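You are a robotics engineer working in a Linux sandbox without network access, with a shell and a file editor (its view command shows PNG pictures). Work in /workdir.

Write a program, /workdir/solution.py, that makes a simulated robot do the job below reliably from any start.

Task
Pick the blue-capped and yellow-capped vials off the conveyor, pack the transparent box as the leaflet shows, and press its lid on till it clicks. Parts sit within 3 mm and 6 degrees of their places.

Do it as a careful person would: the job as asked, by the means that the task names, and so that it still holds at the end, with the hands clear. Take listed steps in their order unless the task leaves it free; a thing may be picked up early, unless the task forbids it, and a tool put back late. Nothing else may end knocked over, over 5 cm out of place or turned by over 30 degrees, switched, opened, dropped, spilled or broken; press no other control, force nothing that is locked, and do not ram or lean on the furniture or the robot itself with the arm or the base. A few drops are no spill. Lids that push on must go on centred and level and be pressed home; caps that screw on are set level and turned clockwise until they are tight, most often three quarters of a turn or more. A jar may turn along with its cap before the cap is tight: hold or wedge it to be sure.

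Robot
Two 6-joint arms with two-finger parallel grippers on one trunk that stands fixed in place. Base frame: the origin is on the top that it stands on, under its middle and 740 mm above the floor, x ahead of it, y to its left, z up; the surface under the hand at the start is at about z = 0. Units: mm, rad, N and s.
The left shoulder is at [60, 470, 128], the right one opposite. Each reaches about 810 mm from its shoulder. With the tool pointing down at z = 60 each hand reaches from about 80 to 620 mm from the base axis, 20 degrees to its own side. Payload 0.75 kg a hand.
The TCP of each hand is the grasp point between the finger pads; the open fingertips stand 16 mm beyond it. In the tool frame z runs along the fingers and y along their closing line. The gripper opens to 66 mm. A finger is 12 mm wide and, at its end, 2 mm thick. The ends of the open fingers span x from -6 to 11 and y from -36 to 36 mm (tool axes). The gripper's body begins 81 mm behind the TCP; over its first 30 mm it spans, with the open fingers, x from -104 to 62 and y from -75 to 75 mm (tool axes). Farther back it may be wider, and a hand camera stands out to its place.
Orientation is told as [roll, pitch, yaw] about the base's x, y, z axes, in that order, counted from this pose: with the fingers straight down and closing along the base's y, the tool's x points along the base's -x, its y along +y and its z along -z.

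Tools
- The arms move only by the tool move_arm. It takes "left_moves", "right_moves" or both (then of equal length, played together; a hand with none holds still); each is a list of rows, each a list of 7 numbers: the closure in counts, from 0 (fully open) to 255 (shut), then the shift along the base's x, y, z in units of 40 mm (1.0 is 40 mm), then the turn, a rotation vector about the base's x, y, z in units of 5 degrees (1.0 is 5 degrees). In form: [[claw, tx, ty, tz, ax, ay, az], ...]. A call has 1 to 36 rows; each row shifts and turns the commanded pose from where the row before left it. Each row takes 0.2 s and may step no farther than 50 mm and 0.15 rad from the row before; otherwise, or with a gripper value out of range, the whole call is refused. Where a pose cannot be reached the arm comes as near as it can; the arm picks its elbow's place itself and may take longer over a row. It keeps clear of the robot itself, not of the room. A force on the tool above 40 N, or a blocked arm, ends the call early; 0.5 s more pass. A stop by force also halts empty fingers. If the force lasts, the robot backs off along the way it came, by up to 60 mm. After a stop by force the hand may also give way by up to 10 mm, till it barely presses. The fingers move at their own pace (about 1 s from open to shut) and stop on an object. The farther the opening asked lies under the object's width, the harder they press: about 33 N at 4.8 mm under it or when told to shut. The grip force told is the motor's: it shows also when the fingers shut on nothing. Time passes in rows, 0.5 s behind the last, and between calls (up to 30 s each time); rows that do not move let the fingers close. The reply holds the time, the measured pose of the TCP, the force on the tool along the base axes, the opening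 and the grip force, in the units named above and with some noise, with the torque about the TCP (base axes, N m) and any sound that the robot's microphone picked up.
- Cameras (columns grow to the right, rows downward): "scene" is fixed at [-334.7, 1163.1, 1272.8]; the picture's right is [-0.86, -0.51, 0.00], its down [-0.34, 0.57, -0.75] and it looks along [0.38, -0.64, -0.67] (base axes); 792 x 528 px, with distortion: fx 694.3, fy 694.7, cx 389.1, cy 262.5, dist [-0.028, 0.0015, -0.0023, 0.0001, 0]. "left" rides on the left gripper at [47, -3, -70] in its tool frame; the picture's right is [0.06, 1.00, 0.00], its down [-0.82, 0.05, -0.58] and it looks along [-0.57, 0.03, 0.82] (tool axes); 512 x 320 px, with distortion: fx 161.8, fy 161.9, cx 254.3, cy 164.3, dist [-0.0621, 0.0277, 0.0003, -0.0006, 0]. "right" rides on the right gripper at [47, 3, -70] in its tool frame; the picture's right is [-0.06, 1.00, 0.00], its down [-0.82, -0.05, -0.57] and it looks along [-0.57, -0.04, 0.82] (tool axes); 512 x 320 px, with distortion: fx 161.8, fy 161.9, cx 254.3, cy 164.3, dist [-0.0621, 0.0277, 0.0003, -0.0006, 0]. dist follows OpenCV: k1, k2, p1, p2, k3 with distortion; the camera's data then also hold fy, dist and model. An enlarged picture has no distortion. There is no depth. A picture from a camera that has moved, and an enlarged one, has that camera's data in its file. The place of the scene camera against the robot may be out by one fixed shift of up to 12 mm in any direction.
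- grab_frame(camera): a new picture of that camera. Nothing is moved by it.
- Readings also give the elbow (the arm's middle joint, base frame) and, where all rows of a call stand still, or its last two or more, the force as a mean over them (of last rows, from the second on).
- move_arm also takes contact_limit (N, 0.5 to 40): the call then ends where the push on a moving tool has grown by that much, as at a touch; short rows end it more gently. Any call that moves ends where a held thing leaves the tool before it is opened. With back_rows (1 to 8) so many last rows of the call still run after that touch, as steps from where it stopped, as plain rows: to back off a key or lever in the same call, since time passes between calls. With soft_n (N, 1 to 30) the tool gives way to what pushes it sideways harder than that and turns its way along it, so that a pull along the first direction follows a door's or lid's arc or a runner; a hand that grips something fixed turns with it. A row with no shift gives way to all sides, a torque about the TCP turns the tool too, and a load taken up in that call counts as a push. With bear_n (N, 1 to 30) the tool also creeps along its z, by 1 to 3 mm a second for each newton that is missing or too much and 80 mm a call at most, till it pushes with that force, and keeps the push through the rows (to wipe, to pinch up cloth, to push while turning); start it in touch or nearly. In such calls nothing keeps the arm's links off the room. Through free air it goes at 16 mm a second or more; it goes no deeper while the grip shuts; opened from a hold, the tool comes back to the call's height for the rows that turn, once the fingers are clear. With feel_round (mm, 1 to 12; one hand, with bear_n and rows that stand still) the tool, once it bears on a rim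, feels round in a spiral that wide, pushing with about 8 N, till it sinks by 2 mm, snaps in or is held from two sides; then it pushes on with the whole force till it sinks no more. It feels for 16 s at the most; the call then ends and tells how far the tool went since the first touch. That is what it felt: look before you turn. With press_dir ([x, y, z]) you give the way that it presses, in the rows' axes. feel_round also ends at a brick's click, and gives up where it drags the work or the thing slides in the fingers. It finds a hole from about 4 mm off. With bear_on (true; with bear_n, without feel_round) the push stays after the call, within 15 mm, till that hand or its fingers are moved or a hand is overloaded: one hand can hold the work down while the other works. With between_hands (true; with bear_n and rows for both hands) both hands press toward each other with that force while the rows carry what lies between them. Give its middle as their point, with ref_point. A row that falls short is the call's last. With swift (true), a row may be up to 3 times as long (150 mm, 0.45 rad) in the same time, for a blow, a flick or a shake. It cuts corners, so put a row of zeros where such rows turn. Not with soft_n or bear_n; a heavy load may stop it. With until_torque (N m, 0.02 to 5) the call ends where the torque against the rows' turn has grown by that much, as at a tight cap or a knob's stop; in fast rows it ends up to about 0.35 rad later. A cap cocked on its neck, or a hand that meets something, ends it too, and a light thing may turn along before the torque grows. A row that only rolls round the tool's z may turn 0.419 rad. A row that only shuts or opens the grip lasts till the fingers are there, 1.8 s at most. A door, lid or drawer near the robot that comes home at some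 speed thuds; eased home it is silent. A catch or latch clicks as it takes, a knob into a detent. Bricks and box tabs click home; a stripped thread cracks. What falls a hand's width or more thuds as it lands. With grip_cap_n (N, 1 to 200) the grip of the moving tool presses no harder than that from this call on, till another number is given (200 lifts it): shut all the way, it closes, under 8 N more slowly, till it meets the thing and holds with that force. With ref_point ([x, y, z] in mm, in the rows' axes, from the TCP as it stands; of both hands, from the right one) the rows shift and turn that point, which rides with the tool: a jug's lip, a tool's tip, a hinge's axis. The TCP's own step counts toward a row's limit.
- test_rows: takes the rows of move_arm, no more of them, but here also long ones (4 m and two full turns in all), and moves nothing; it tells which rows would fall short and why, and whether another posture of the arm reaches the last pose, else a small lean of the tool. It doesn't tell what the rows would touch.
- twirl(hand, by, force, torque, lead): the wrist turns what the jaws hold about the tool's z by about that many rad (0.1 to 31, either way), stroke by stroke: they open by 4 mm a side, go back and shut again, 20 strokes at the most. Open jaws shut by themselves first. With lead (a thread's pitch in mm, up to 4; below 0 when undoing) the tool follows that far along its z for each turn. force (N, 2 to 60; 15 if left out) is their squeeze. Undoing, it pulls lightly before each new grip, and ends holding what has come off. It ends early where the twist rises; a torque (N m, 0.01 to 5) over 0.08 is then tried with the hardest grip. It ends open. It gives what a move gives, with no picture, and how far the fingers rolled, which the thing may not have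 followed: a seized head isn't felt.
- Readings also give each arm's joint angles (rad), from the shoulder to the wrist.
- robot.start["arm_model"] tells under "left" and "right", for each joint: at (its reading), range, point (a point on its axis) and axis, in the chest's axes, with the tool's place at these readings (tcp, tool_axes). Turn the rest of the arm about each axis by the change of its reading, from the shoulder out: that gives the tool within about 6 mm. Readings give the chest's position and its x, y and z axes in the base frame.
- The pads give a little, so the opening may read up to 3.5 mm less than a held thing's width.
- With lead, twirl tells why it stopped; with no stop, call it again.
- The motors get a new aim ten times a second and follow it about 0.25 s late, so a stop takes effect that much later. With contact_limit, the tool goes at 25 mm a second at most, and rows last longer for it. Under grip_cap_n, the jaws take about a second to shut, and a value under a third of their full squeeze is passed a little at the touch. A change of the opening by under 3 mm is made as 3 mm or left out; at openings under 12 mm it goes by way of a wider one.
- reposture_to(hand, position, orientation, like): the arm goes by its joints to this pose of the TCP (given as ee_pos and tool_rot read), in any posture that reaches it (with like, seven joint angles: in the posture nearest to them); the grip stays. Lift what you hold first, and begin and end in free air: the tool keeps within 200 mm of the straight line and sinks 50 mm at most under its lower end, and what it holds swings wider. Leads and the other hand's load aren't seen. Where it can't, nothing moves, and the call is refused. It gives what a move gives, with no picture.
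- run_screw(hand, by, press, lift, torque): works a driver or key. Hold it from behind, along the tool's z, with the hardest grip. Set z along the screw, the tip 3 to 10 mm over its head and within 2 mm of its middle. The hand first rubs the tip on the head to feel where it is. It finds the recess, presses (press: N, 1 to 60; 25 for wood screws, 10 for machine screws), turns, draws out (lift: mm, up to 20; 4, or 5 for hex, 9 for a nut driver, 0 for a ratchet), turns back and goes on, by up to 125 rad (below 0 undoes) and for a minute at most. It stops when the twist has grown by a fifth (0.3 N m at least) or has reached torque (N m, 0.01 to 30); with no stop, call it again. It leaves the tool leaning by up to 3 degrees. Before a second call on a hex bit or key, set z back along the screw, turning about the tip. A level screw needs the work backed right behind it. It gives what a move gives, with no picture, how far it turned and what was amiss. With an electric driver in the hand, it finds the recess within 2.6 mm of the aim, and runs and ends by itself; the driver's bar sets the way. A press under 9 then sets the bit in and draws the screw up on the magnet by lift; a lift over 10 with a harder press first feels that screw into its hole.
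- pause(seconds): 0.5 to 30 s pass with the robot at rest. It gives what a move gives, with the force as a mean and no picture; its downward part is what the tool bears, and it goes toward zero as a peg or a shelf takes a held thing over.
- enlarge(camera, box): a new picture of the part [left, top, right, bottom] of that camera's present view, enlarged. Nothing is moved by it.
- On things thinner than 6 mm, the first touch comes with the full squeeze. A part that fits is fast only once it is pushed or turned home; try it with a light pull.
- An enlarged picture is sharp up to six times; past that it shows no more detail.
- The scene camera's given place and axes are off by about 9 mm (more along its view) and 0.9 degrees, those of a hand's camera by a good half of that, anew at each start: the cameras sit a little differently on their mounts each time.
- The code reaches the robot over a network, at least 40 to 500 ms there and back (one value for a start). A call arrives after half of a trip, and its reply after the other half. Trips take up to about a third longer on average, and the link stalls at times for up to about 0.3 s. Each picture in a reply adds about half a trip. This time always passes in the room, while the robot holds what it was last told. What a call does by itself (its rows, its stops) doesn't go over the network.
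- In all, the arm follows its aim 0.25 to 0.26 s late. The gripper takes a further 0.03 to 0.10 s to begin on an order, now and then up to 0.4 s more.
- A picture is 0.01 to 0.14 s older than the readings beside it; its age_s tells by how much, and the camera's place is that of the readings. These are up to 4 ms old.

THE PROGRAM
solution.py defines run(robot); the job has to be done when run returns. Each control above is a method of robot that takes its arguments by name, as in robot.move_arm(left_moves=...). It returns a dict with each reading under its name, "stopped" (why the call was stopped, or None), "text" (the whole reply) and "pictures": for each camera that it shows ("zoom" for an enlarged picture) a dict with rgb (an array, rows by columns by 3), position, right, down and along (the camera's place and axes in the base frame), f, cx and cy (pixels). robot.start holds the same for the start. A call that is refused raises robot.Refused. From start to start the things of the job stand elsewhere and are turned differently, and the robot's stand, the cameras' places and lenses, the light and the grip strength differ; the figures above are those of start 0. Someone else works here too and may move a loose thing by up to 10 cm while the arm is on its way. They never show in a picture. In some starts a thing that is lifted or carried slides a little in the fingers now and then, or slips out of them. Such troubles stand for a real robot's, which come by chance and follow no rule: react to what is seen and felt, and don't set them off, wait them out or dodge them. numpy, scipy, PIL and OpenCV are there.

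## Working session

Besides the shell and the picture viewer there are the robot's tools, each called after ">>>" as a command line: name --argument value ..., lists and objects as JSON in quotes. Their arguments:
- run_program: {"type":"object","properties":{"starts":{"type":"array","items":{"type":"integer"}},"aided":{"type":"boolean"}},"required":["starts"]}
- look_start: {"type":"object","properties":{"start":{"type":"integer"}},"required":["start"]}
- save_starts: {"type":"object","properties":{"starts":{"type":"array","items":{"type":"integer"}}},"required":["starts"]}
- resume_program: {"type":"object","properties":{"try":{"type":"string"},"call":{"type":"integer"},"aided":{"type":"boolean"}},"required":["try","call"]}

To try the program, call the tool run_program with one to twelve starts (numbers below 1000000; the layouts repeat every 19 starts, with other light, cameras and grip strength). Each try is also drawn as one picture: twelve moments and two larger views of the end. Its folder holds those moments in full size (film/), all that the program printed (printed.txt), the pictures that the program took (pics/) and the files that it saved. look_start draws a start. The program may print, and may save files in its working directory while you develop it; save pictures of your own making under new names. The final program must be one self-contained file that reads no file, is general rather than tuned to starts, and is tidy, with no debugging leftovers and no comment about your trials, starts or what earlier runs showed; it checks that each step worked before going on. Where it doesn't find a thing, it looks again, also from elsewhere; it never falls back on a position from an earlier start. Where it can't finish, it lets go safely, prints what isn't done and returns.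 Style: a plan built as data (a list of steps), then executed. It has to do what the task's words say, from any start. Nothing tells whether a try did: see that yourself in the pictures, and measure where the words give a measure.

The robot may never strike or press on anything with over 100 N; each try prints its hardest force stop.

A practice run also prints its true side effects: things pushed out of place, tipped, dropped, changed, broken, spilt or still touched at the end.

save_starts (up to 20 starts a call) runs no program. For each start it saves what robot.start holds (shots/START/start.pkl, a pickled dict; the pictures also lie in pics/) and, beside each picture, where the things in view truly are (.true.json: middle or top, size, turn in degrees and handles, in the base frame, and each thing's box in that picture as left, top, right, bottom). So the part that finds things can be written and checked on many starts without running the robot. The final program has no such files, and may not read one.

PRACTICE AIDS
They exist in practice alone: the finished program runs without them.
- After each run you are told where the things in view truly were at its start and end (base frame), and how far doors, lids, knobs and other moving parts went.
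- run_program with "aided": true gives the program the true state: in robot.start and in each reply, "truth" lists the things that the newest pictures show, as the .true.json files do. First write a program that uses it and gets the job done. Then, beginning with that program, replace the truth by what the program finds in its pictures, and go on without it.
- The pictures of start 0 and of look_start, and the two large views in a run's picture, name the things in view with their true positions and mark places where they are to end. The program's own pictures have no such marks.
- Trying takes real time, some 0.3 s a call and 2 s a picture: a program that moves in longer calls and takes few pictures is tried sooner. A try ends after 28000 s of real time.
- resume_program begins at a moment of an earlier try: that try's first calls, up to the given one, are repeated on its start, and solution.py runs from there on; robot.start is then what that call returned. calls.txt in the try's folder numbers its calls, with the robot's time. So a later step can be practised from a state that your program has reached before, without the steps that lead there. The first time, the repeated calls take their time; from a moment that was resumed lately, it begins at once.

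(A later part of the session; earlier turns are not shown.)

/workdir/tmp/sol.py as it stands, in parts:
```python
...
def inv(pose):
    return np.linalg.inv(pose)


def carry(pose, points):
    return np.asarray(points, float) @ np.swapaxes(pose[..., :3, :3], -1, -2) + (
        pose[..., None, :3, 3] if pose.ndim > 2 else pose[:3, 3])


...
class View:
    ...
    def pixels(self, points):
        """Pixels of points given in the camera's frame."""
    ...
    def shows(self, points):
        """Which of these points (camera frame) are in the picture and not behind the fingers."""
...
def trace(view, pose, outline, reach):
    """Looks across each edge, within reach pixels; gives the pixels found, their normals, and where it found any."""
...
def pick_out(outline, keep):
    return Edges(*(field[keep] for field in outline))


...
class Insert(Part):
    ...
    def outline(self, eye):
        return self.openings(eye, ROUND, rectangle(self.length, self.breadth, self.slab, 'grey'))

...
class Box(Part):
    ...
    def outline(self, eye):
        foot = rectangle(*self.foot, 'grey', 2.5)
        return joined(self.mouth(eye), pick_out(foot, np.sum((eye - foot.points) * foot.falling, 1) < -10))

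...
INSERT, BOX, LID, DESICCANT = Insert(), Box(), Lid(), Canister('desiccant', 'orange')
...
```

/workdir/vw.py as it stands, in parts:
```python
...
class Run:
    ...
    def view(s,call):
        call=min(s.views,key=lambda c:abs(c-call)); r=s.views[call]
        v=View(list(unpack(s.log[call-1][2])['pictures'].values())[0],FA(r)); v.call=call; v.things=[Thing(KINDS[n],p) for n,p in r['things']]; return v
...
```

>>> run_program --starts '[200,201,202,203,204,205,206,207,208,209,210,211]'

```text
start 200: the program ran to its end; ended at 870 s after 533 calls; force stops 0; side effects: none; picture: runs/026_start200/film.png
truly, at the start (base frame, mm): vial insert middle [130.0, 285.0, 19.0], turned 149.0 degrees; blue-capped sample vial middle [322.0, 323.0, 74.0], turned 51.0 degrees; blue-capped sample vial middle [336.0, 374.0, 74.0], turned -55.0 degrees; yellow-capped solvent vial middle [325.0, 215.0, 74.0], turned -135.0 degrees; blue-capped sample vial middle [332.0, 152.0, 74.0], turned -117.0 degrees; blue-capped sample vial middle [335.0, 95.0, 74.0], turned -50.0 degrees; yellow-capped solvent vial middle [329.0, 33.0, 74.0], turned -91.0 degrees; blue-capped sample vial middle [328.0, -15.0, 74.0], turned -98.0 degrees; blue-capped sample vial middle [334.0, -146.0, 74.0], turned -117.0 degrees; yellow-capped solvent vial middle [334.0, -207.0, 74.0], turned -138.0 degrees; blue-capped sample vial middle [324.0, -254.0, 74.0], turned 2.0 degrees; blue-capped sample vial middle [330.0, -456.0, 74.0], turned -53.0 degrees; yellow-capped solvent vial middle [328.0, -387.0, 74.0], turned -125.0 degrees; desiccant canister middle [264.0, -179.0, 16.0], turned -143.0 degrees; transparent lid middle [92.0, -272.0, 16.0], turned -166.0 degrees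; red-capped sample vial middle [334.0, -84.0, 74.0], turned -134.0 degrees
truly, at the end (base frame, mm): vial insert middle [173.0, -25.0, 23.0], turned 90.0 degrees; blue-capped sample vial middle [215.0, 60.0, 31.0], turned -10.0 degrees; blue-capped sample vial middle [213.0, 20.0, 31.0], turned -55.0 degrees; yellow-capped solvent vial middle [174.0, 62.0, 31.0], turned 175.0 degrees; blue-capped sample vial middle [131.0, 20.0, 31.0], turned -88.0 degrees; blue-capped sample vial middle [131.0, 62.0, 31.0], turned -80.0 degrees; yellow-capped solvent vial middle [172.0, 21.0, 31.0], turned -106.0 degrees; blue-capped sample vial middle [131.0, -111.0, 31.0], turned -53.0 degrees; blue-capped sample vial middle [213.0, -111.0, 31.0], turned -87.0 degrees; yellow-capped solvent vial middle [173.0, -110.0, 31.0], turned -109.0 degrees; blue-capped sample vial middle [132.0, -69.0, 31.0], turned -28.0 degrees; blue-capped sample vial middle [213.0, -71.0, 31.0], turned -39.0 degrees; yellow-capped solvent vial middle [173.0, -70.0, 31.0], turned -67.0 degrees; desiccant canister middle [174.0, -25.0, 38.0], turned -114.0 degrees; transparent lid middle [174.0, -26.0, 72.0], turned 90.0 degrees; red-capped sample vial middle [334.0, -84.0, 74.0], turned -134.0 degrees
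put the desiccant into the middle of the insert: the desiccant is no longer where it was
press the lid on till it clicks: the lid cannot be made out in the fingers
real 876 s, cpu 96 s, calls 533, pictures 159

start 201: the program ran to its end; ended at 785 s after 451 calls; force stops 0; side effects: none; picture: runs/026_start201/film.png
truly, at the start (base frame, mm): vial insert middle [195.0, 297.0, 19.0], turned 10.0 degrees; blue-capped sample vial middle [436.0, 406.0, 74.0], turned -88.0 degrees; blue-capped sample vial middle [439.0, 324.0, 74.0], turned 95.0 degrees; yellow-capped solvent vial middle [426.0, 265.0, 74.0], turned -135.0 degrees; blue-capped sample vial middle [435.0, 222.0, 74.0], turned 2.0 degrees; blue-capped sample vial middle [435.0, 145.0, 74.0], turned -50.0 degrees; yellow-capped solvent vial middle [429.0, 83.0, 74.0], turned -91.0 degrees; blue-capped sample vial middle [425.0, 14.0, 74.0], turned -88.0 degrees; blue-capped sample vial middle [434.0, -96.0, 74.0], turned -117.0 degrees; yellow-capped solvent vial middle [434.0, -157.0, 74.0], turned -138.0 degrees; blue-capped sample vial middle [432.0, -222.0, 74.0], turned -90.0 degrees; blue-capped sample vial middle [431.0, -395.0, 74.0], turned -3.0 degrees; yellow-capped solvent vial middle [428.0, -337.0, 74.0], turned -125.0 degrees; desiccant canister middle [379.0, 32.0, 16.0], turned -115.0 degrees; transparent lid middle [143.0, -256.0, 16.0], turned -48.0 degrees; red-capped sample vial middle [434.0, -34.0, 74.0], turned -134.0 degrees
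truly, at the end (base frame, mm): vial insert middle [273.0, 27.0, 23.0], turned -90.0 degrees; blue-capped sample vial middle [231.0, -18.0, 31.0], turned -89.0 degrees; blue-capped sample vial middle [232.0, 113.0, 31.0], turned 21.0 degrees; yellow-capped solvent vial middle [273.0, 72.0, 31.0], turned -164.0 degrees; blue-capped sample vial middle [231.0, 72.0, 31.0], turned 17.0 degrees; blue-capped sample vial middle [313.0, 113.0, 31.0], turned -95.0 degrees; yellow-capped solvent vial middle [272.0, 113.0, 31.0], turned -135.0 degrees; blue-capped sample vial middle [313.0, 72.0, 31.0], turned -72.0 degrees; blue-capped sample vial middle [314.0, -18.0, 31.0], turned -132.0 degrees; yellow-capped solvent vial middle [273.0, -60.0, 31.0], turned -93.0 degrees; blue-capped sample vial middle [313.0, -60.0, 31.0], turned -29.0 degrees; blue-capped sample vial middle [231.0, -60.0, 31.0], turned 72.0 degrees; yellow-capped solvent vial middle [273.0, -19.0, 31.0], turned -81.0 degrees; desiccant canister middle [273.0, 27.0, 38.0], turned -175.0 degrees; transparent lid middle [274.0, 26.0, 72.0], turned -90.0 degrees
real 771 s, cpu 69 s, calls 451, pictures 139

start 202: the program ran to its end; ended at 818 s after 492 calls; force stops 0; side effects: none; picture: runs/026_start202/film.png
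truly, at the start (base frame, mm): vial insert middle [274.0, 366.0, 19.0], turned -179.0 degrees; blue-capped sample vial middle [440.0, 397.0, 74.0], turned 173.0 degrees; blue-capped sample vial middle [428.0, 511.0, 74.0], turned -13.0 degrees; yellow-capped solvent vial middle [426.0, 315.0, 74.0], turned -135.0 degrees; blue-capped sample vial middle [425.0, 266.0, 74.0], turned 143.0 degrees; blue-capped sample vial middle [424.0, 205.0, 74.0], turned -52.0 degrees; yellow-capped solvent vial middle [429.0, 133.0, 74.0], turned -91.0 degrees; blue-capped sample vial middle [430.0, 90.0, 74.0], turned -82.0 degrees; blue-capped sample vial middle [434.0, -46.0, 74.0], turned -117.0 degrees; yellow-capped solvent vial middle [439.0, -363.0, 74.0], turned -120.0 degrees; blue-capped sample vial middle [429.0, -152.0, 74.0], turned -92.0 degrees; blue-capped sample vial middle [427.0, -225.0, 74.0], turned -108.0 degrees; yellow-capped solvent vial middle [428.0, -287.0, 74.0], turned -125.0 degrees; desiccant canister middle [522.0, -36.0, 16.0], turned 13.0 degrees; transparent lid middle [206.0, -254.0, 16.0], turned -166.0 degrees; red-capped sample vial middle [434.0, 16.0, 74.0], turned -134.0 degrees
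truly, at the end (base frame, mm): vial insert middle [273.0, 75.0, 23.0], turned 90.0 degrees; blue-capped sample vial middle [314.0, 120.0, 31.0], turned 159.0 degrees; blue-capped sample vial middle [232.0, 162.0, 31.0], turned -103.0 degrees; yellow-capped solvent vial middle [274.0, 121.0, 31.0], turned -165.0 degrees; blue-capped sample vial middle [315.0, 162.0, 31.0], turned 98.0 degrees; blue-capped sample vial middle [232.0, 121.0, 31.0], turned -37.0 degrees; yellow-capped solvent vial middle [273.0, 161.0, 31.0], turned -136.0 degrees; blue-capped sample vial middle [314.0, 31.0, 31.0], turned -66.0 degrees; blue-capped sample vial middle [314.0, -11.0, 31.0], turned -132.0 degrees; yellow-capped solvent vial middle [274.0, 31.0, 31.0], turned -75.0 degrees; blue-capped sample vial middle [233.0, 30.0, 31.0], turned -138.0 degrees; blue-capped sample vial middle [232.0, -11.0, 31.0], turned -48.0 degrees; yellow-capped solvent vial middle [273.0, -11.0, 31.0], turned -65.0 degrees; desiccant canister middle [273.0, 75.0, 38.0], turned 59.0 degrees; transparent lid middle [275.0, 74.0, 72.0], turned -90.0 degrees
real 797 s, cpu 71 s, calls 492, pictures 148

start 203: the program ran to its end; ended at 925 s after 496 calls; force stops 0; side effects: none; picture: runs/026_start203/film.png
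truly, at the start (base frame, mm): vial insert middle [249.0, 356.0, 19.0], turned 177.0 degrees; blue-capped sample vial middle [429.0, 487.0, 74.0], turned -86.0 degrees; blue-capped sample vial middle [426.0, 376.0, 74.0], turned -102.0 degrees; yellow-capped solvent vial middle [426.0, 315.0, 74.0], turned -135.0 degrees; blue-capped sample vial middle [432.0, 252.0, 74.0], turned -117.0 degrees; blue-capped sample vial middle [424.0, 175.0, 74.0], turned 12.0 degrees; yellow-capped solvent vial middle [429.0, 133.0, 74.0], turned -91.0 degrees; blue-capped sample vial middle [426.0, 74.0, 74.0], turned -84.0 degrees; blue-capped sample vial middle [434.0, -46.0, 74.0], turned -117.0 degrees; yellow-capped solvent vial middle [434.0, -107.0, 74.0], turned -138.0 degrees; blue-capped sample vial middle [425.0, -166.0, 74.0], turned -90.0 degrees; blue-capped sample vial middle [427.0, -225.0, 74.0], turned -108.0 degrees; yellow-capped solvent vial middle [428.0, -287.0, 74.0], turned -125.0 degrees; desiccant canister middle [512.0, 13.0, 16.0], turned 154.0 degrees; transparent lid middle [120.0, -290.0, 16.0], turned -152.0 degrees; red-capped sample vial middle [434.0, 16.0, 74.0], turned -134.0 degrees
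truly, at the end (base frame, mm): vial insert middle [274.0, 75.0, 23.0], turned 90.0 degrees; blue-capped sample vial middle [232.0, 119.0, 31.0], turned -101.0 degrees; blue-capped sample vial middle [314.0, 120.0, 31.0], turned -87.0 degrees; yellow-capped solvent vial middle [274.0, 120.0, 31.0], turned -165.0 degrees; blue-capped sample vial middle [315.0, 162.0, 31.0], turned -162.0 degrees; blue-capped sample vial middle [233.0, 162.0, 31.0], turned -32.0 degrees; yellow-capped solvent vial middle [274.0, 162.0, 31.0], turned -136.0 degrees; blue-capped sample vial middle [314.0, 31.0, 31.0], turned -68.0 degrees; blue-capped sample vial middle [314.0, -11.0, 31.0], turned -177.0 degrees; yellow-capped solvent vial middle [274.0, 29.0, 31.0], turned -126.0 degrees; blue-capped sample vial middle [232.0, 29.0, 31.0], turned -134.0 degrees; blue-capped sample vial middle [232.0, -11.0, 31.0], turned -48.0 degrees; yellow-capped solvent vial middle [274.0, -12.0, 31.0], turned -65.0 degrees; desiccant canister middle [275.0, 75.0, 38.0], turned 154.0 degrees; transparent lid middle [274.0, 76.0, 72.0], turned 90.0 degrees
real 874 s, cpu 78 s, calls 496, pictures 149

start 204: the program ran to its end; ended at 774 s after 470 calls; force stops 0; side effects: none; picture: runs/026_start204/film.png
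truly, at the start (base frame, mm): vial insert middle [41.0, 278.0, 19.0], turned -17.0 degrees; blue-capped sample vial middle [387.0, 398.0, 74.0], turned -91.0 degrees; blue-capped sample vial middle [387.0, 455.0, 74.0], turned -136.0 degrees; yellow-capped solvent vial middle [389.0, 280.0, 74.0], turned -79.0 degrees; blue-capped sample vial middle [382.0, 202.0, 74.0], turned -117.0 degrees; blue-capped sample vial middle [385.0, 145.0, 74.0], turned -50.0 degrees; yellow-capped solvent vial middle [372.0, 100.0, 74.0], turned -86.0 degrees; blue-capped sample vial middle [376.0, 43.0, 74.0], turned -85.0 degrees; blue-capped sample vial middle [384.0, -96.0, 74.0], turned -117.0 degrees; yellow-capped solvent vial middle [384.0, -157.0, 74.0], turned -138.0 degrees; blue-capped sample vial middle [380.0, -224.0, 74.0], turned -85.0 degrees; blue-capped sample vial middle [377.0, -275.0, 74.0], turned -108.0 degrees; yellow-capped solvent vial middle [372.0, -389.0, 74.0], turned -17.0 degrees; desiccant canister middle [425.0, -215.0, 16.0], turned 78.0 degrees; transparent lid middle [147.0, -254.0, 16.0], turned -93.0 degrees; red-capped sample vial middle [384.0, -34.0, 74.0], turned -134.0 degrees
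truly, at the end (base frame, mm): vial insert middle [225.0, 25.0, 23.0], turned 90.0 degrees; blue-capped sample vial middle [184.0, 69.0, 31.0], turned -77.0 degrees; blue-capped sample vial middle [265.0, 111.0, 31.0], turned 147.0 degrees; yellow-capped solvent vial middle [224.0, 70.0, 31.0], turned -111.0 degrees; blue-capped sample vial middle [183.0, -20.0, 31.0], turned -72.0 degrees; blue-capped sample vial middle [184.0, 112.0, 31.0], turned -96.0 degrees; yellow-capped solvent vial middle [225.0, 112.0, 31.0], turned -117.0 degrees; blue-capped sample vial middle [266.0, 69.0, 31.0], turned -56.0 degrees; blue-capped sample vial middle [266.0, -62.0, 31.0], turned -88.0 degrees; yellow-capped solvent vial middle [224.0, -21.0, 31.0], turned -109.0 degrees; blue-capped sample vial middle [183.0, -61.0, 31.0], turned -115.0 degrees; blue-capped sample vial middle [265.0, -21.0, 31.0], turned -108.0 degrees; yellow-capped solvent vial middle [224.0, -62.0, 31.0], turned 57.0 degrees; desiccant canister middle [225.0, 25.0, 38.0], turned -27.0 degrees; transparent lid middle [225.0, 26.0, 72.0], turned -90.0 degrees
real 778 s, cpu 75 s, calls 470, pictures 141

start 205: the program ran to its end; ended at 1007 s after 476 calls; force stops 0; side effects: none; picture: runs/026_start205/film.png
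truly, at the start (base frame, mm): vial insert middle [221.0, 542.0, 19.0], turned 80.0 degrees; blue-capped sample vial middle [426.0, 536.0, 74.0], turned 99.0 degrees; blue-capped sample vial middle [429.0, 411.0, 74.0], turned -95.0 degrees; yellow-capped solvent vial middle [425.0, 366.0, 74.0], turned -135.0 degrees; blue-capped sample vial middle [432.0, 302.0, 74.0], turned -117.0 degrees; blue-capped sample vial middle [439.0, 235.0, 74.0], turned -153.0 degrees; yellow-capped solvent vial middle [429.0, 183.0, 74.0], turned -91.0 degrees; blue-capped sample vial middle [425.0, 118.0, 74.0], turned -86.0 degrees; blue-capped sample vial middle [428.0, 22.0, 74.0], turned 83.0 degrees; yellow-capped solvent vial middle [434.0, -57.0, 74.0], turned -138.0 degrees; blue-capped sample vial middle [437.0, -114.0, 74.0], turned -89.0 degrees; blue-capped sample vial middle [427.0, -175.0, 74.0], turned -108.0 degrees; yellow-capped solvent vial middle [438.0, -290.0, 74.0], turned 137.0 degrees; desiccant canister middle [93.0, 148.0, 16.0], turned 2.0 degrees; transparent lid middle [136.0, -196.0, 16.0], turned -131.0 degrees; large transparent box middle [275.0, 125.0, 31.0], turned -90.0 degrees
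truly, at the end (base frame, mm): vial insert middle [273.0, 127.0, 23.0], turned -90.0 degrees; blue-capped sample vial middle [231.0, 212.0, 31.0], turned 82.0 degrees; blue-capped sample vial middle [314.0, 213.0, 31.0], turned -169.0 degrees; yellow-capped solvent vial middle [272.0, 212.0, 31.0], turned 165.0 degrees; blue-capped sample vial middle [313.0, 83.0, 31.0], turned -116.0 degrees; blue-capped sample vial middle [231.0, 82.0, 31.0], turned -138.0 degrees; yellow-capped solvent vial middle [272.0, 172.0, 31.0], turned -104.0 degrees; blue-capped sample vial middle [313.0, 173.0, 31.0], turned -54.0 degrees; blue-capped sample vial middle [232.0, 172.0, 31.0], turned 39.0 degrees; yellow-capped solvent vial middle [272.0, 81.0, 31.0], turned -123.0 degrees; blue-capped sample vial middle [313.0, 41.0, 31.0], turned -58.0 degrees; blue-capped sample vial middle [231.0, 40.0, 31.0], turned -62.0 degrees; yellow-capped solvent vial middle [273.0, 41.0, 31.0], turned -162.0 degrees; desiccant canister middle [272.0, 127.0, 38.0], turned 34.0 degrees; transparent lid middle [274.0, 125.0, 72.0], turned -90.0 degrees; large transparent box middle [274.0, 125.0, 31.0], turned -90.0 degrees
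real 952 s, cpu 77 s, calls 476, pictures 146

start 206: the program ran to its end; ended at 827 s after 456 calls; force stops 0; side effects: none; picture: runs/026_start206/film.png
truly, at the start (base frame, mm): vial insert middle [292.0, 389.0, 19.0], turned 84.0 degrees; blue-capped sample vial middle [438.0, 463.0, 74.0], turned -98.0 degrees; blue-capped sample vial middle [426.0, 376.0, 74.0], turned -102.0 degrees; yellow-capped solvent vial middle [426.0, 315.0, 74.0], turned -135.0 degrees; blue-capped sample vial middle [424.0, 269.0, 74.0], turned -137.0 degrees; blue-capped sample vial middle [435.0, 195.0, 74.0], turned -50.0 degrees; yellow-capped solvent vial middle [429.0, 133.0, 74.0], turned -91.0 degrees; blue-capped sample vial middle [426.0, 74.0, 74.0], turned -84.0 degrees; blue-capped sample vial middle [434.0, -46.0, 74.0], turned -117.0 degrees; yellow-capped solvent vial middle [434.0, -107.0, 74.0], turned -138.0 degrees; blue-capped sample vial middle [430.0, -347.0, 74.0], turned 45.0 degrees; blue-capped sample vial middle [440.0, -235.0, 74.0], turned -176.0 degrees; yellow-capped solvent vial middle [428.0, -287.0, 74.0], turned -125.0 degrees; desiccant canister middle [271.0, -94.0, 16.0], turned -74.0 degrees; transparent lid middle [171.0, -246.0, 16.0], turned 149.0 degrees; red-capped sample vial middle [434.0, 16.0, 74.0], turned -134.0 degrees
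truly, at the end (base frame, mm): vial insert middle [273.0, 75.0, 23.0], turned 90.0 degrees; blue-capped sample vial middle [232.0, 119.0, 31.0], turned -99.0 degrees; blue-capped sample vial middle [313.0, 120.0, 31.0], turned -116.0 degrees; yellow-capped solvent vial middle [272.0, 119.0, 31.0], turned -163.0 degrees; blue-capped sample vial middle [313.0, 161.0, 31.0], turned -107.0 degrees; blue-capped sample vial middle [313.0, 30.0, 31.0], turned -50.0 degrees; yellow-capped solvent vial middle [273.0, 161.0, 31.0], turned -121.0 degrees; blue-capped sample vial middle [231.0, 161.0, 31.0], turned -144.0 degrees; blue-capped sample vial middle [313.0, -12.0, 31.0], turned -70.0 degrees; yellow-capped solvent vial middle [274.0, 30.0, 31.0], turned -109.0 degrees; blue-capped sample vial middle [231.0, -12.0, 31.0], turned 136.0 degrees; blue-capped sample vial middle [231.0, 29.0, 31.0], turned 153.0 degrees; yellow-capped solvent vial middle [272.0, -12.0, 31.0], turned -64.0 degrees; desiccant canister middle [272.0, 75.0, 38.0], turned -59.0 degrees; transparent lid middle [274.0, 76.0, 72.0], turned 90.0 degrees
real 790 s, cpu 70 s, calls 456, pictures 136

start 207: the program ran to its end; ended at 751 s after 454 calls; force stops 0; side effects: none; picture: runs/026_start207/film.png
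truly, at the start (base frame, mm): vial insert middle [243.0, 459.0, 19.0], turned -124.0 degrees; blue-capped sample vial middle [438.0, 492.0, 74.0], turned -82.0 degrees; blue-capped sample vial middle [420.0, 418.0, 74.0], turned 28.0 degrees; yellow-capped solvent vial middle [425.0, 366.0, 74.0], turned -135.0 degrees; blue-capped sample vial middle [432.0, 302.0, 74.0], turned -117.0 degrees; blue-capped sample vial middle [438.0, 257.0, 74.0], turned 77.0 degrees; yellow-capped solvent vial middle [429.0, 183.0, 74.0], turned -91.0 degrees; blue-capped sample vial middle [432.0, 113.0, 74.0], turned -92.0 degrees; blue-capped sample vial middle [421.0, 1.0, 74.0], turned 124.0 degrees; yellow-capped solvent vial middle [434.0, -57.0, 74.0], turned -138.0 degrees; blue-capped sample vial middle [436.0, -129.0, 74.0], turned -91.0 degrees; blue-capped sample vial middle [427.0, -175.0, 74.0], turned -108.0 degrees; yellow-capped solvent vial middle [420.0, -242.0, 74.0], turned 54.0 degrees; desiccant canister middle [62.0, 138.0, 16.0], turned -164.0 degrees; transparent lid middle [156.0, -262.0, 16.0], turned -69.0 degrees; red-capped sample vial middle [434.0, 66.0, 74.0], turned -134.0 degrees
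truly, at the end (base frame, mm): vial insert middle [274.0, 126.0, 23.0], turned -90.0 degrees; blue-capped sample vial middle [314.0, 170.0, 31.0], turned -98.0 degrees; blue-capped sample vial middle [314.0, 81.0, 31.0], turned 13.0 degrees; yellow-capped solvent vial middle [274.0, 212.0, 31.0], turned 147.0 degrees; blue-capped sample vial middle [233.0, 213.0, 31.0], turned -86.0 degrees; blue-capped sample vial middle [232.0, 81.0, 31.0], turned 122.0 degrees; yellow-capped solvent vial middle [274.0, 171.0, 31.0], turned -106.0 degrees; blue-capped sample vial middle [315.0, 211.0, 31.0], turned -138.0 degrees; blue-capped sample vial middle [232.0, 172.0, 31.0], turned 63.0 degrees; yellow-capped solvent vial middle [273.0, 80.0, 31.0], turned -114.0 degrees; blue-capped sample vial middle [314.0, 38.0, 31.0], turned -62.0 degrees; blue-capped sample vial middle [233.0, 39.0, 31.0], turned -62.0 degrees; yellow-capped solvent vial middle [273.0, 39.0, 31.0], turned 118.0 degrees; desiccant canister middle [273.0, 126.0, 38.0], turned -135.0 degrees; transparent lid middle [275.0, 125.0, 72.0], turned -90.0 degrees; large transparent box middle [275.0, 125.0, 31.0], turned -90.0 degrees
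real 761 s, cpu 74 s, calls 454, pictures 139

start 208: the program ran to its end; ended at 200 s after 103 calls; force stops 0; side effects: none; picture: runs/026_start208/film.png
truly, at the start (base frame, mm): vial insert middle [127.0, 235.0, 19.0], turned -65.0 degrees; blue-capped sample vial middle [435.0, 325.0, 74.0], turned -102.0 degrees; blue-capped sample vial middle [436.0, 265.0, 74.0], turned -87.0 degrees; yellow-capped solvent vial middle [421.0, 383.0, 74.0], turned -111.0 degrees; blue-capped sample vial middle [432.0, 152.0, 74.0], turned -117.0 degrees; blue-capped sample vial middle [421.0, 82.0, 74.0], turned 57.0 degrees; yellow-capped solvent vial middle [429.0, 33.0, 74.0], turned -91.0 degrees; blue-capped sample vial middle [426.0, -26.0, 74.0], turned -84.0 degrees; blue-capped sample vial middle [434.0, -146.0, 74.0], turned -117.0 degrees; yellow-capped solvent vial middle [434.0, -207.0, 74.0], turned -138.0 degrees; blue-capped sample vial middle [428.0, -278.0, 74.0], turned -89.0 degrees; blue-capped sample vial middle [427.0, -325.0, 74.0], turned -108.0 degrees; yellow-capped solvent vial middle [428.0, -387.0, 74.0], turned -125.0 degrees; desiccant canister middle [297.0, -186.0, 16.0], turned 4.0 degrees; transparent lid middle [267.0, -340.0, 16.0], turned 151.0 degrees; red-capped sample vial middle [434.0, -84.0, 74.0], turned -134.0 degrees
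truly, at the end (base frame, mm): vial insert middle [127.0, 235.0, 19.0], turned -65.0 degrees; blue-capped sample vial middle [435.0, 325.0, 74.0], turned -102.0 degrees; blue-capped sample vial middle [436.0, 265.0, 74.0], turned -87.0 degrees; yellow-capped solvent vial middle [421.0, 383.0, 74.0], turned -111.0 degrees; blue-capped sample vial middle [432.0, 152.0, 74.0], turned -117.0 degrees; blue-capped sample vial middle [421.0, 82.0, 74.0], turned 57.0 degrees; yellow-capped solvent vial middle [429.0, 33.0, 74.0], turned -91.0 degrees; blue-capped sample vial middle [426.0, -26.0, 74.0], turned -84.0 degrees; blue-capped sample vial middle [434.0, -146.0, 74.0], turned -117.0 degrees; yellow-capped solvent vial middle [434.0, -207.0, 74.0], turned -138.0 degrees; blue-capped sample vial middle [428.0, -278.0, 74.0], turned -89.0 degrees; blue-capped sample vial middle [427.0, -325.0, 74.0], turned -108.0 degrees; yellow-capped solvent vial middle [428.0, -387.0, 74.0], turned -125.0 degrees; desiccant canister middle [297.0, -186.0, 16.0], turned 4.0 degrees; transparent lid middle [267.0, -340.0, 16.0], turned 151.0 degrees; red-capped sample vial middle [434.0, -84.0, 74.0], turned -134.0 degrees
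find the insert and calibrate the arm beside it: too few good views of the insert
find the insert and calibrate the arm beside it: too few good views of the insert
find the insert and calibrate the arm beside it: too few good views of the insert
find the insert and calibrate the arm beside it: too few good views of the insert
Not done: find the insert and calibrate the arm beside it; find the box; put the insert into the box; calibrate the other arm; put yellow-capped vial 1 into the middle row; put yellow-capped vial 2 into the middle row; put yellow-capped vial 3 into the middle row; put yellow-capped vial 4 into the middle row; put blue-capped vial 1 into an outer row; put blue-capped vial 2 into an outer row; put blue-capped vial 3 into an outer row; put blue-capped vial 4 into an outer row; put blue-capped vial 5 into an outer row; put blue-capped vial 6 into an outer row; put blue-capped vial 7 into an outer row; put blue-capped vial 8 into an outer row; put the desiccant into the middle of the insert; press the lid on till it clicks
real 200 s, cpu 27 s, calls 103, pictures 45

start 209: the program ran to its end; ended at 769 s after 463 calls; force stops 0; side effects: none; picture: runs/026_start209/film.png
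truly, at the start (base frame, mm): vial insert middle [243.0, 385.0, 19.0], turned 99.0 degrees; blue-capped sample vial middle [439.0, 426.0, 74.0], turned -99.0 degrees; blue-capped sample vial middle [428.0, 365.0, 74.0], turned -101.0 degrees; yellow-capped solvent vial middle [426.0, 315.0, 74.0], turned -135.0 degrees; blue-capped sample vial middle [432.0, 252.0, 74.0], turned -117.0 degrees; blue-capped sample vial middle [435.0, 195.0, 74.0], turned -50.0 degrees; yellow-capped solvent vial middle [429.0, 133.0, 74.0], turned -91.0 degrees; blue-capped sample vial middle [426.0, 74.0, 74.0], turned -84.0 degrees; blue-capped sample vial middle [434.0, -46.0, 74.0], turned -117.0 degrees; yellow-capped solvent vial middle [434.0, -107.0, 74.0], turned -138.0 degrees; blue-capped sample vial middle [437.0, -333.0, 74.0], turned 63.0 degrees; blue-capped sample vial middle [427.0, -225.0, 74.0], turned -108.0 degrees; yellow-capped solvent vial middle [428.0, -287.0, 74.0], turned -125.0 degrees; desiccant canister middle [125.0, -103.0, 16.0], turned 106.0 degrees; transparent lid middle [229.0, -258.0, 16.0], turned -143.0 degrees; red-capped sample vial middle [434.0, 16.0, 74.0], turned -134.0 degrees
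truly, at the end (base frame, mm): vial insert middle [273.0, 77.0, 23.0], turned 90.0 degrees; blue-capped sample vial middle [313.0, 33.0, 31.0], turned -130.0 degrees; blue-capped sample vial middle [313.0, 163.0, 31.0], turned -176.0 degrees; yellow-capped solvent vial middle [272.0, 122.0, 31.0], turned -164.0 degrees; blue-capped sample vial middle [314.0, 121.0, 31.0], turned -117.0 degrees; blue-capped sample vial middle [231.0, 123.0, 31.0], turned -21.0 degrees; yellow-capped solvent vial middle [272.0, 163.0, 31.0], turned -136.0 degrees; blue-capped sample vial middle [232.0, 163.0, 31.0], turned -144.0 degrees; blue-capped sample vial middle [313.0, -9.0, 31.0], turned -179.0 degrees; yellow-capped solvent vial middle [272.0, 31.0, 31.0], turned -124.0 degrees; blue-capped sample vial middle [231.0, -10.0, 31.0], turned 137.0 degrees; blue-capped sample vial middle [231.0, 31.0, 31.0], turned -123.0 degrees; yellow-capped solvent vial middle [273.0, -10.0, 31.0], turned -51.0 degrees; desiccant canister middle [272.0, 77.0, 38.0], turned 119.0 degrees; transparent lid middle [274.0, 76.0, 72.0], turned -90.0 degrees
real 801 s, cpu 75 s, calls 463, pictures 136

start 210: the program ran to its end; ended at 826 s after 482 calls; force stops 0; side effects: none; picture: runs/026_start210/film.png
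truly, at the start (base frame, mm): vial insert middle [260.0, 364.0, 19.0], turned 36.0 degrees; blue-capped sample vial middle [421.0, 370.0, 74.0], turned 170.0 degrees; blue-capped sample vial middle [422.0, 443.0, 74.0], turned -91.0 degrees; yellow-capped solvent vial middle [426.0, 265.0, 74.0], turned -135.0 degrees; blue-capped sample vial middle [432.0, 202.0, 74.0], turned -117.0 degrees; blue-capped sample vial middle [435.0, 145.0, 74.0], turned -50.0 degrees; yellow-capped solvent vial middle [429.0, 83.0, 74.0], turned -91.0 degrees; blue-capped sample vial middle [430.0, 25.0, 74.0], turned -97.0 degrees; blue-capped sample vial middle [434.0, -96.0, 74.0], turned -117.0 degrees; yellow-capped solvent vial middle [434.0, -157.0, 74.0], turned -138.0 degrees; blue-capped sample vial middle [429.0, -225.0, 74.0], turned -98.0 degrees; blue-capped sample vial middle [427.0, -275.0, 74.0], turned -108.0 degrees; yellow-capped solvent vial middle [428.0, -337.0, 74.0], turned -125.0 degrees; desiccant canister middle [504.0, 17.0, 16.0], turned -151.0 degrees; transparent lid middle [279.0, -317.0, 16.0], turned -162.0 degrees; red-capped sample vial middle [434.0, -34.0, 74.0], turned -134.0 degrees
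truly, at the end (base frame, mm): vial insert middle [276.0, 23.0, 23.0], turned -90.0 degrees; blue-capped sample vial middle [316.0, 109.0, 31.0], turned -174.0 degrees; blue-capped sample vial middle [234.0, 68.0, 31.0], turned -107.0 degrees; yellow-capped solvent vial middle [276.0, 109.0, 31.0], turned 165.0 degrees; blue-capped sample vial middle [316.0, 68.0, 31.0], turned -87.0 degrees; blue-capped sample vial middle [235.0, 109.0, 31.0], turned -95.0 degrees; yellow-capped solvent vial middle [275.0, 69.0, 31.0], turned -106.0 degrees; blue-capped sample vial middle [316.0, -22.0, 31.0], turned -82.0 degrees; blue-capped sample vial middle [316.0, -64.0, 31.0], turned -179.0 degrees; yellow-capped solvent vial middle [275.0, -64.0, 31.0], turned -94.0 degrees; blue-capped sample vial middle [234.0, -23.0, 31.0], turned -113.0 degrees; blue-capped sample vial middle [234.0, -63.0, 31.0], turned -48.0 degrees; yellow-capped solvent vial middle [274.0, -23.0, 31.0], turned -80.0 degrees; desiccant canister middle [275.0, 24.0, 38.0], turned -135.0 degrees; transparent lid middle [274.0, 24.0, 72.0], turned -90.0 degrees
real 837 s, cpu 69 s, calls 482, pictures 144

start 211: the program ran to its end; ended at 774 s after 459 calls; force stops 0; side effects: none; picture: runs/026_start211/film.png
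truly, at the start (base frame, mm): vial insert middle [168.0, 186.0, 19.0], turned 114.0 degrees; blue-capped sample vial middle [421.0, 290.0, 74.0], turned 39.0 degrees; blue-capped sample vial middle [426.0, 176.0, 74.0], turned -102.0 degrees; yellow-capped solvent vial middle [425.0, 115.0, 74.0], turned -135.0 degrees; blue-capped sample vial middle [435.0, 65.0, 74.0], turned -12.0 degrees; blue-capped sample vial middle [435.0, -5.0, 74.0], turned -50.0 degrees; yellow-capped solvent vial middle [432.0, -84.0, 74.0], turned 125.0 degrees; blue-capped sample vial middle [435.0, -135.0, 74.0], turned -86.0 degrees; blue-capped sample vial middle [434.0, -246.0, 74.0], turned -117.0 degrees; yellow-capped solvent vial middle [434.0, -307.0, 74.0], turned -138.0 degrees; blue-capped sample vial middle [430.0, -375.0, 74.0], turned -101.0 degrees; blue-capped sample vial middle [420.0, -474.0, 74.0], turned 30.0 degrees; yellow-capped solvent vial middle [424.0, -517.0, 74.0], turned 10.0 degrees; desiccant canister middle [485.0, -415.0, 16.0], turned -62.0 degrees; transparent lid middle [254.0, -430.0, 16.0], turned -28.0 degrees; red-capped sample vial middle [434.0, -184.0, 74.0], turned -134.0 degrees
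truly, at the end (base frame, mm): vial insert middle [274.0, -125.0, 23.0], turned 90.0 degrees; blue-capped sample vial middle [315.0, -38.0, 31.0], turned -6.0 degrees; blue-capped sample vial middle [232.0, -38.0, 31.0], turned -148.0 degrees; yellow-capped solvent vial middle [274.0, -39.0, 31.0], turned 180.0 degrees; blue-capped sample vial middle [232.0, -79.0, 31.0], turned -71.0 degrees; blue-capped sample vial middle [314.0, -79.0, 31.0], turned -80.0 degrees; yellow-capped solvent vial middle [273.0, -80.0, 31.0], turned 141.0 degrees; blue-capped sample vial middle [232.0, -211.0, 31.0], turned -131.0 degrees; blue-capped sample vial middle [232.0, -170.0, 31.0], turned -147.0 degrees; yellow-capped solvent vial middle [274.0, -210.0, 31.0], turned -94.0 degrees; blue-capped sample vial middle [314.0, -170.0, 31.0], turned -86.0 degrees; blue-capped sample vial middle [314.0, -211.0, 31.0], turned 105.0 degrees; yellow-capped solvent vial middle [273.0, -170.0, 31.0], turned 54.0 degrees; desiccant canister middle [274.0, -124.0, 38.0], turned -2.0 degrees; transparent lid middle [274.0, -124.0, 72.0], turned 90.0 degrees; red-capped sample vial middle [434.0, -184.0, 74.0], turned -134.0 degrees
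real 801 s, cpu 77 s, calls 459, pictures 140
```

```bash
cd /workdir && head -30 runs/026_start208/log.txt | cut -c1-200; python vw.py 026_208 "[4,6,8,10,12,14,16,18,20,22,24,26]" 3 1.0
```

```text
[0] STEP 0 find the insert and calibrate the arm beside it
[8] found insert [117.21 238.15   0.  ] 116
[10] learn left insert 0.01 [130.97 231.14   0.  ] 116.08 share 1.00 n 412
[12] learn left insert 0.20 [128.97 237.16   0.  ] 115.29 share 0.91 n 330
[18] learn left insert 0.75 [132.17 237.19   0.  ] 114.73 share 0.86 n 392
[20] learn left insert 0.98 [132.93 236.97   0.  ] 115.36 share 0.92 n 397
[26] learn left insert 0.89 [132.82 237.     0.  ] 115.38 share 0.91 n 405
[26] TROUBLE too few good views of the insert
[27] STEP 0 find the insert and calibrate the arm beside it
[31] found insert [131.87 237.24   0.  ] 115
[33] learn left insert 0.02 [132.53 230.4    0.  ] 116.09 share 0.90 n 363
[43] learn left insert 0.17 [133.38 228.64   0.  ] 115.09 share 0.90 n 365
[45] learn left insert 0.65 [132.66 235.89   0.  ] 115.91 share 0.99 n 445
[49] TROUBLE too few good views of the insert
[50] STEP 0 find the insert and calibrate the arm beside it
[58] found insert [131.71 238.03   0.  ] 116
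[60] learn left insert 0.02 [132.5 231.1   0. ] 116.15 share 0.86 n 355
[62] learn left insert 0.04 [131.75 239.8    0.  ] 115.33 share 0.97 n 369
[74] learn left insert 0.23 [132.52 236.56   0.  ] 115.49 share 0.96 n 401
[76] learn left insert 0.30 [132.59 236.67   0.  ] 115.42 share 0.85 n 371
[76] TROUBLE too few good views of the insert
[77] STEP 0 find the insert and calibrate the arm beside it
[83] found insert [131.63 237.3    0.  ] 115
[87] learn left insert 0.01 [125.04 246.31   0.  ] 116.34 share 0.87 n 355
[95] learn left insert 0.22 [127.67 235.26   0.  ] 116.59 share 0.91 n 360
[101] learn left insert 0.45 [131.45 236.17   0.  ] 115.99 share 0.93 n 401
[101] TROUBLE too few good views of the insert
[102] STEP 18 take the hands clear
```

View /workdir/tmp/v.png

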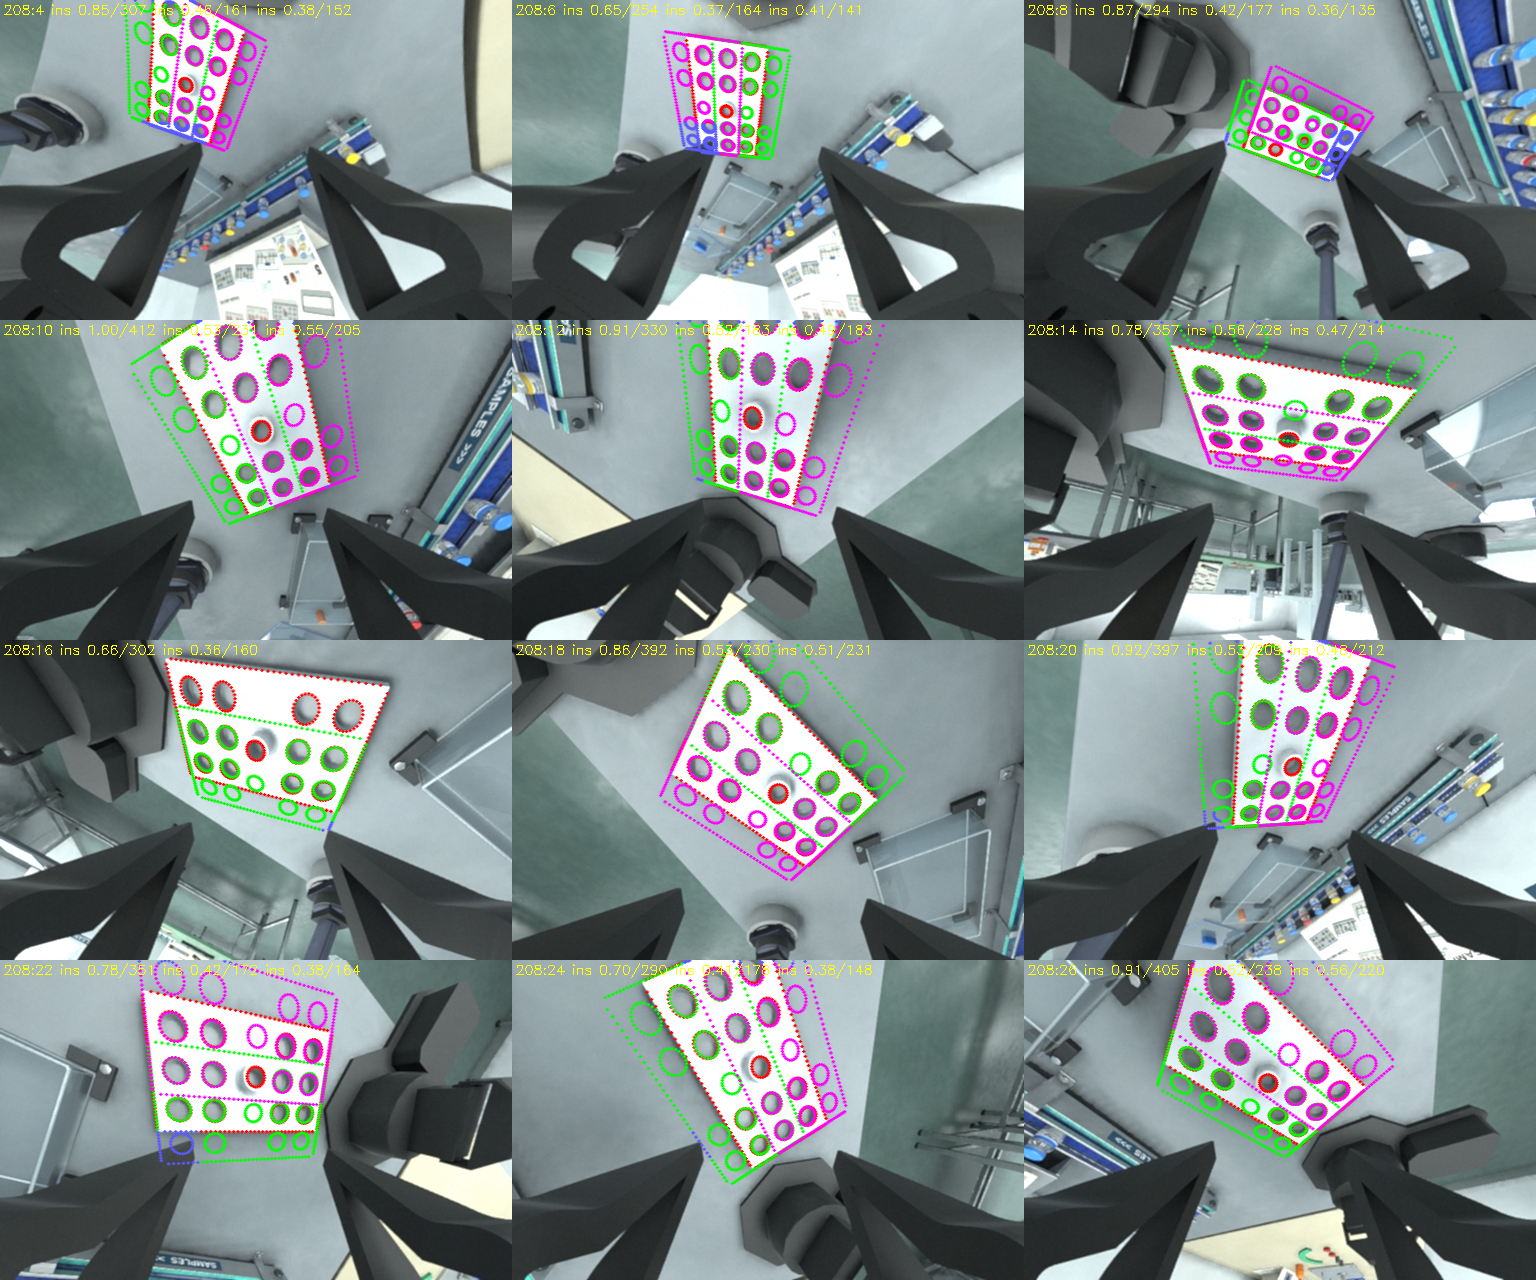

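```bash
cd /workdir && cat > t50.py <<'E'
from vw import *
R=Run('026_208'); ims=[]
for c in (16,24):
    v=R.view(c); f=max([f for f in R.fits if f[0]==c],key=lambda f:f[4]*f[5]); P=f[3]
    o=INSERT.outline(inv(P)[:3,3]); sh=v.shows(carry(P,o.points)); o=pick_out(o,sh)
    px,ac,found=trace(v,P,o,3); base=v.pixels(carry(P,o.points)); d=np.sum((px-base)*ac,1)
    s=5; lo=np.maximum(base.min(0).astype(int)-8,0); hi=base.max(0).astype(int)+8
    im=cv2.resize(v.rgb[lo[1]:hi[1],lo[0]:hi[0]].astype(np.uint8),None,fx=s,fy=s,interpolation=cv2.INTER_CUBIC)
    for b,p,ok,dd in zip(base,px,found,d):
        cv2.circle(im,tuple(((b-lo+.5)*s).astype(int).tolist()),1,(0,0,255),-1)
        cv2.circle(im,tuple(((p-lo+.5)*s).astype(int).tolist()),2,(0,200,0) if ok and abs(dd)<.8 else (255,0,0),-1)
    ims.append(im); print(c,np.percentile(d[found],[5,25,50,75,95]),(v.rgb.min(2)>250).mean())
h=max(i.shape[0] for i in ims); ims=[cv2.copyMakeBorder(i,0,h-i.shape[0],0,0,cv2.BORDER_CONSTANT) for i in ims]
cv2.imwrite('tmp/v.png',cv2.resize(np.hstack(ims),None,fx=.75,fy=.75,interpolation=cv2.INTER_AREA)[...,::-1])
E
python t50.py
```

```text
16 [-0.05  0.06  0.54  0.96  1.39] 0.113031005859375
24 [-0.06  0.1   0.47  0.88  1.21] 0.0969482421875
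```

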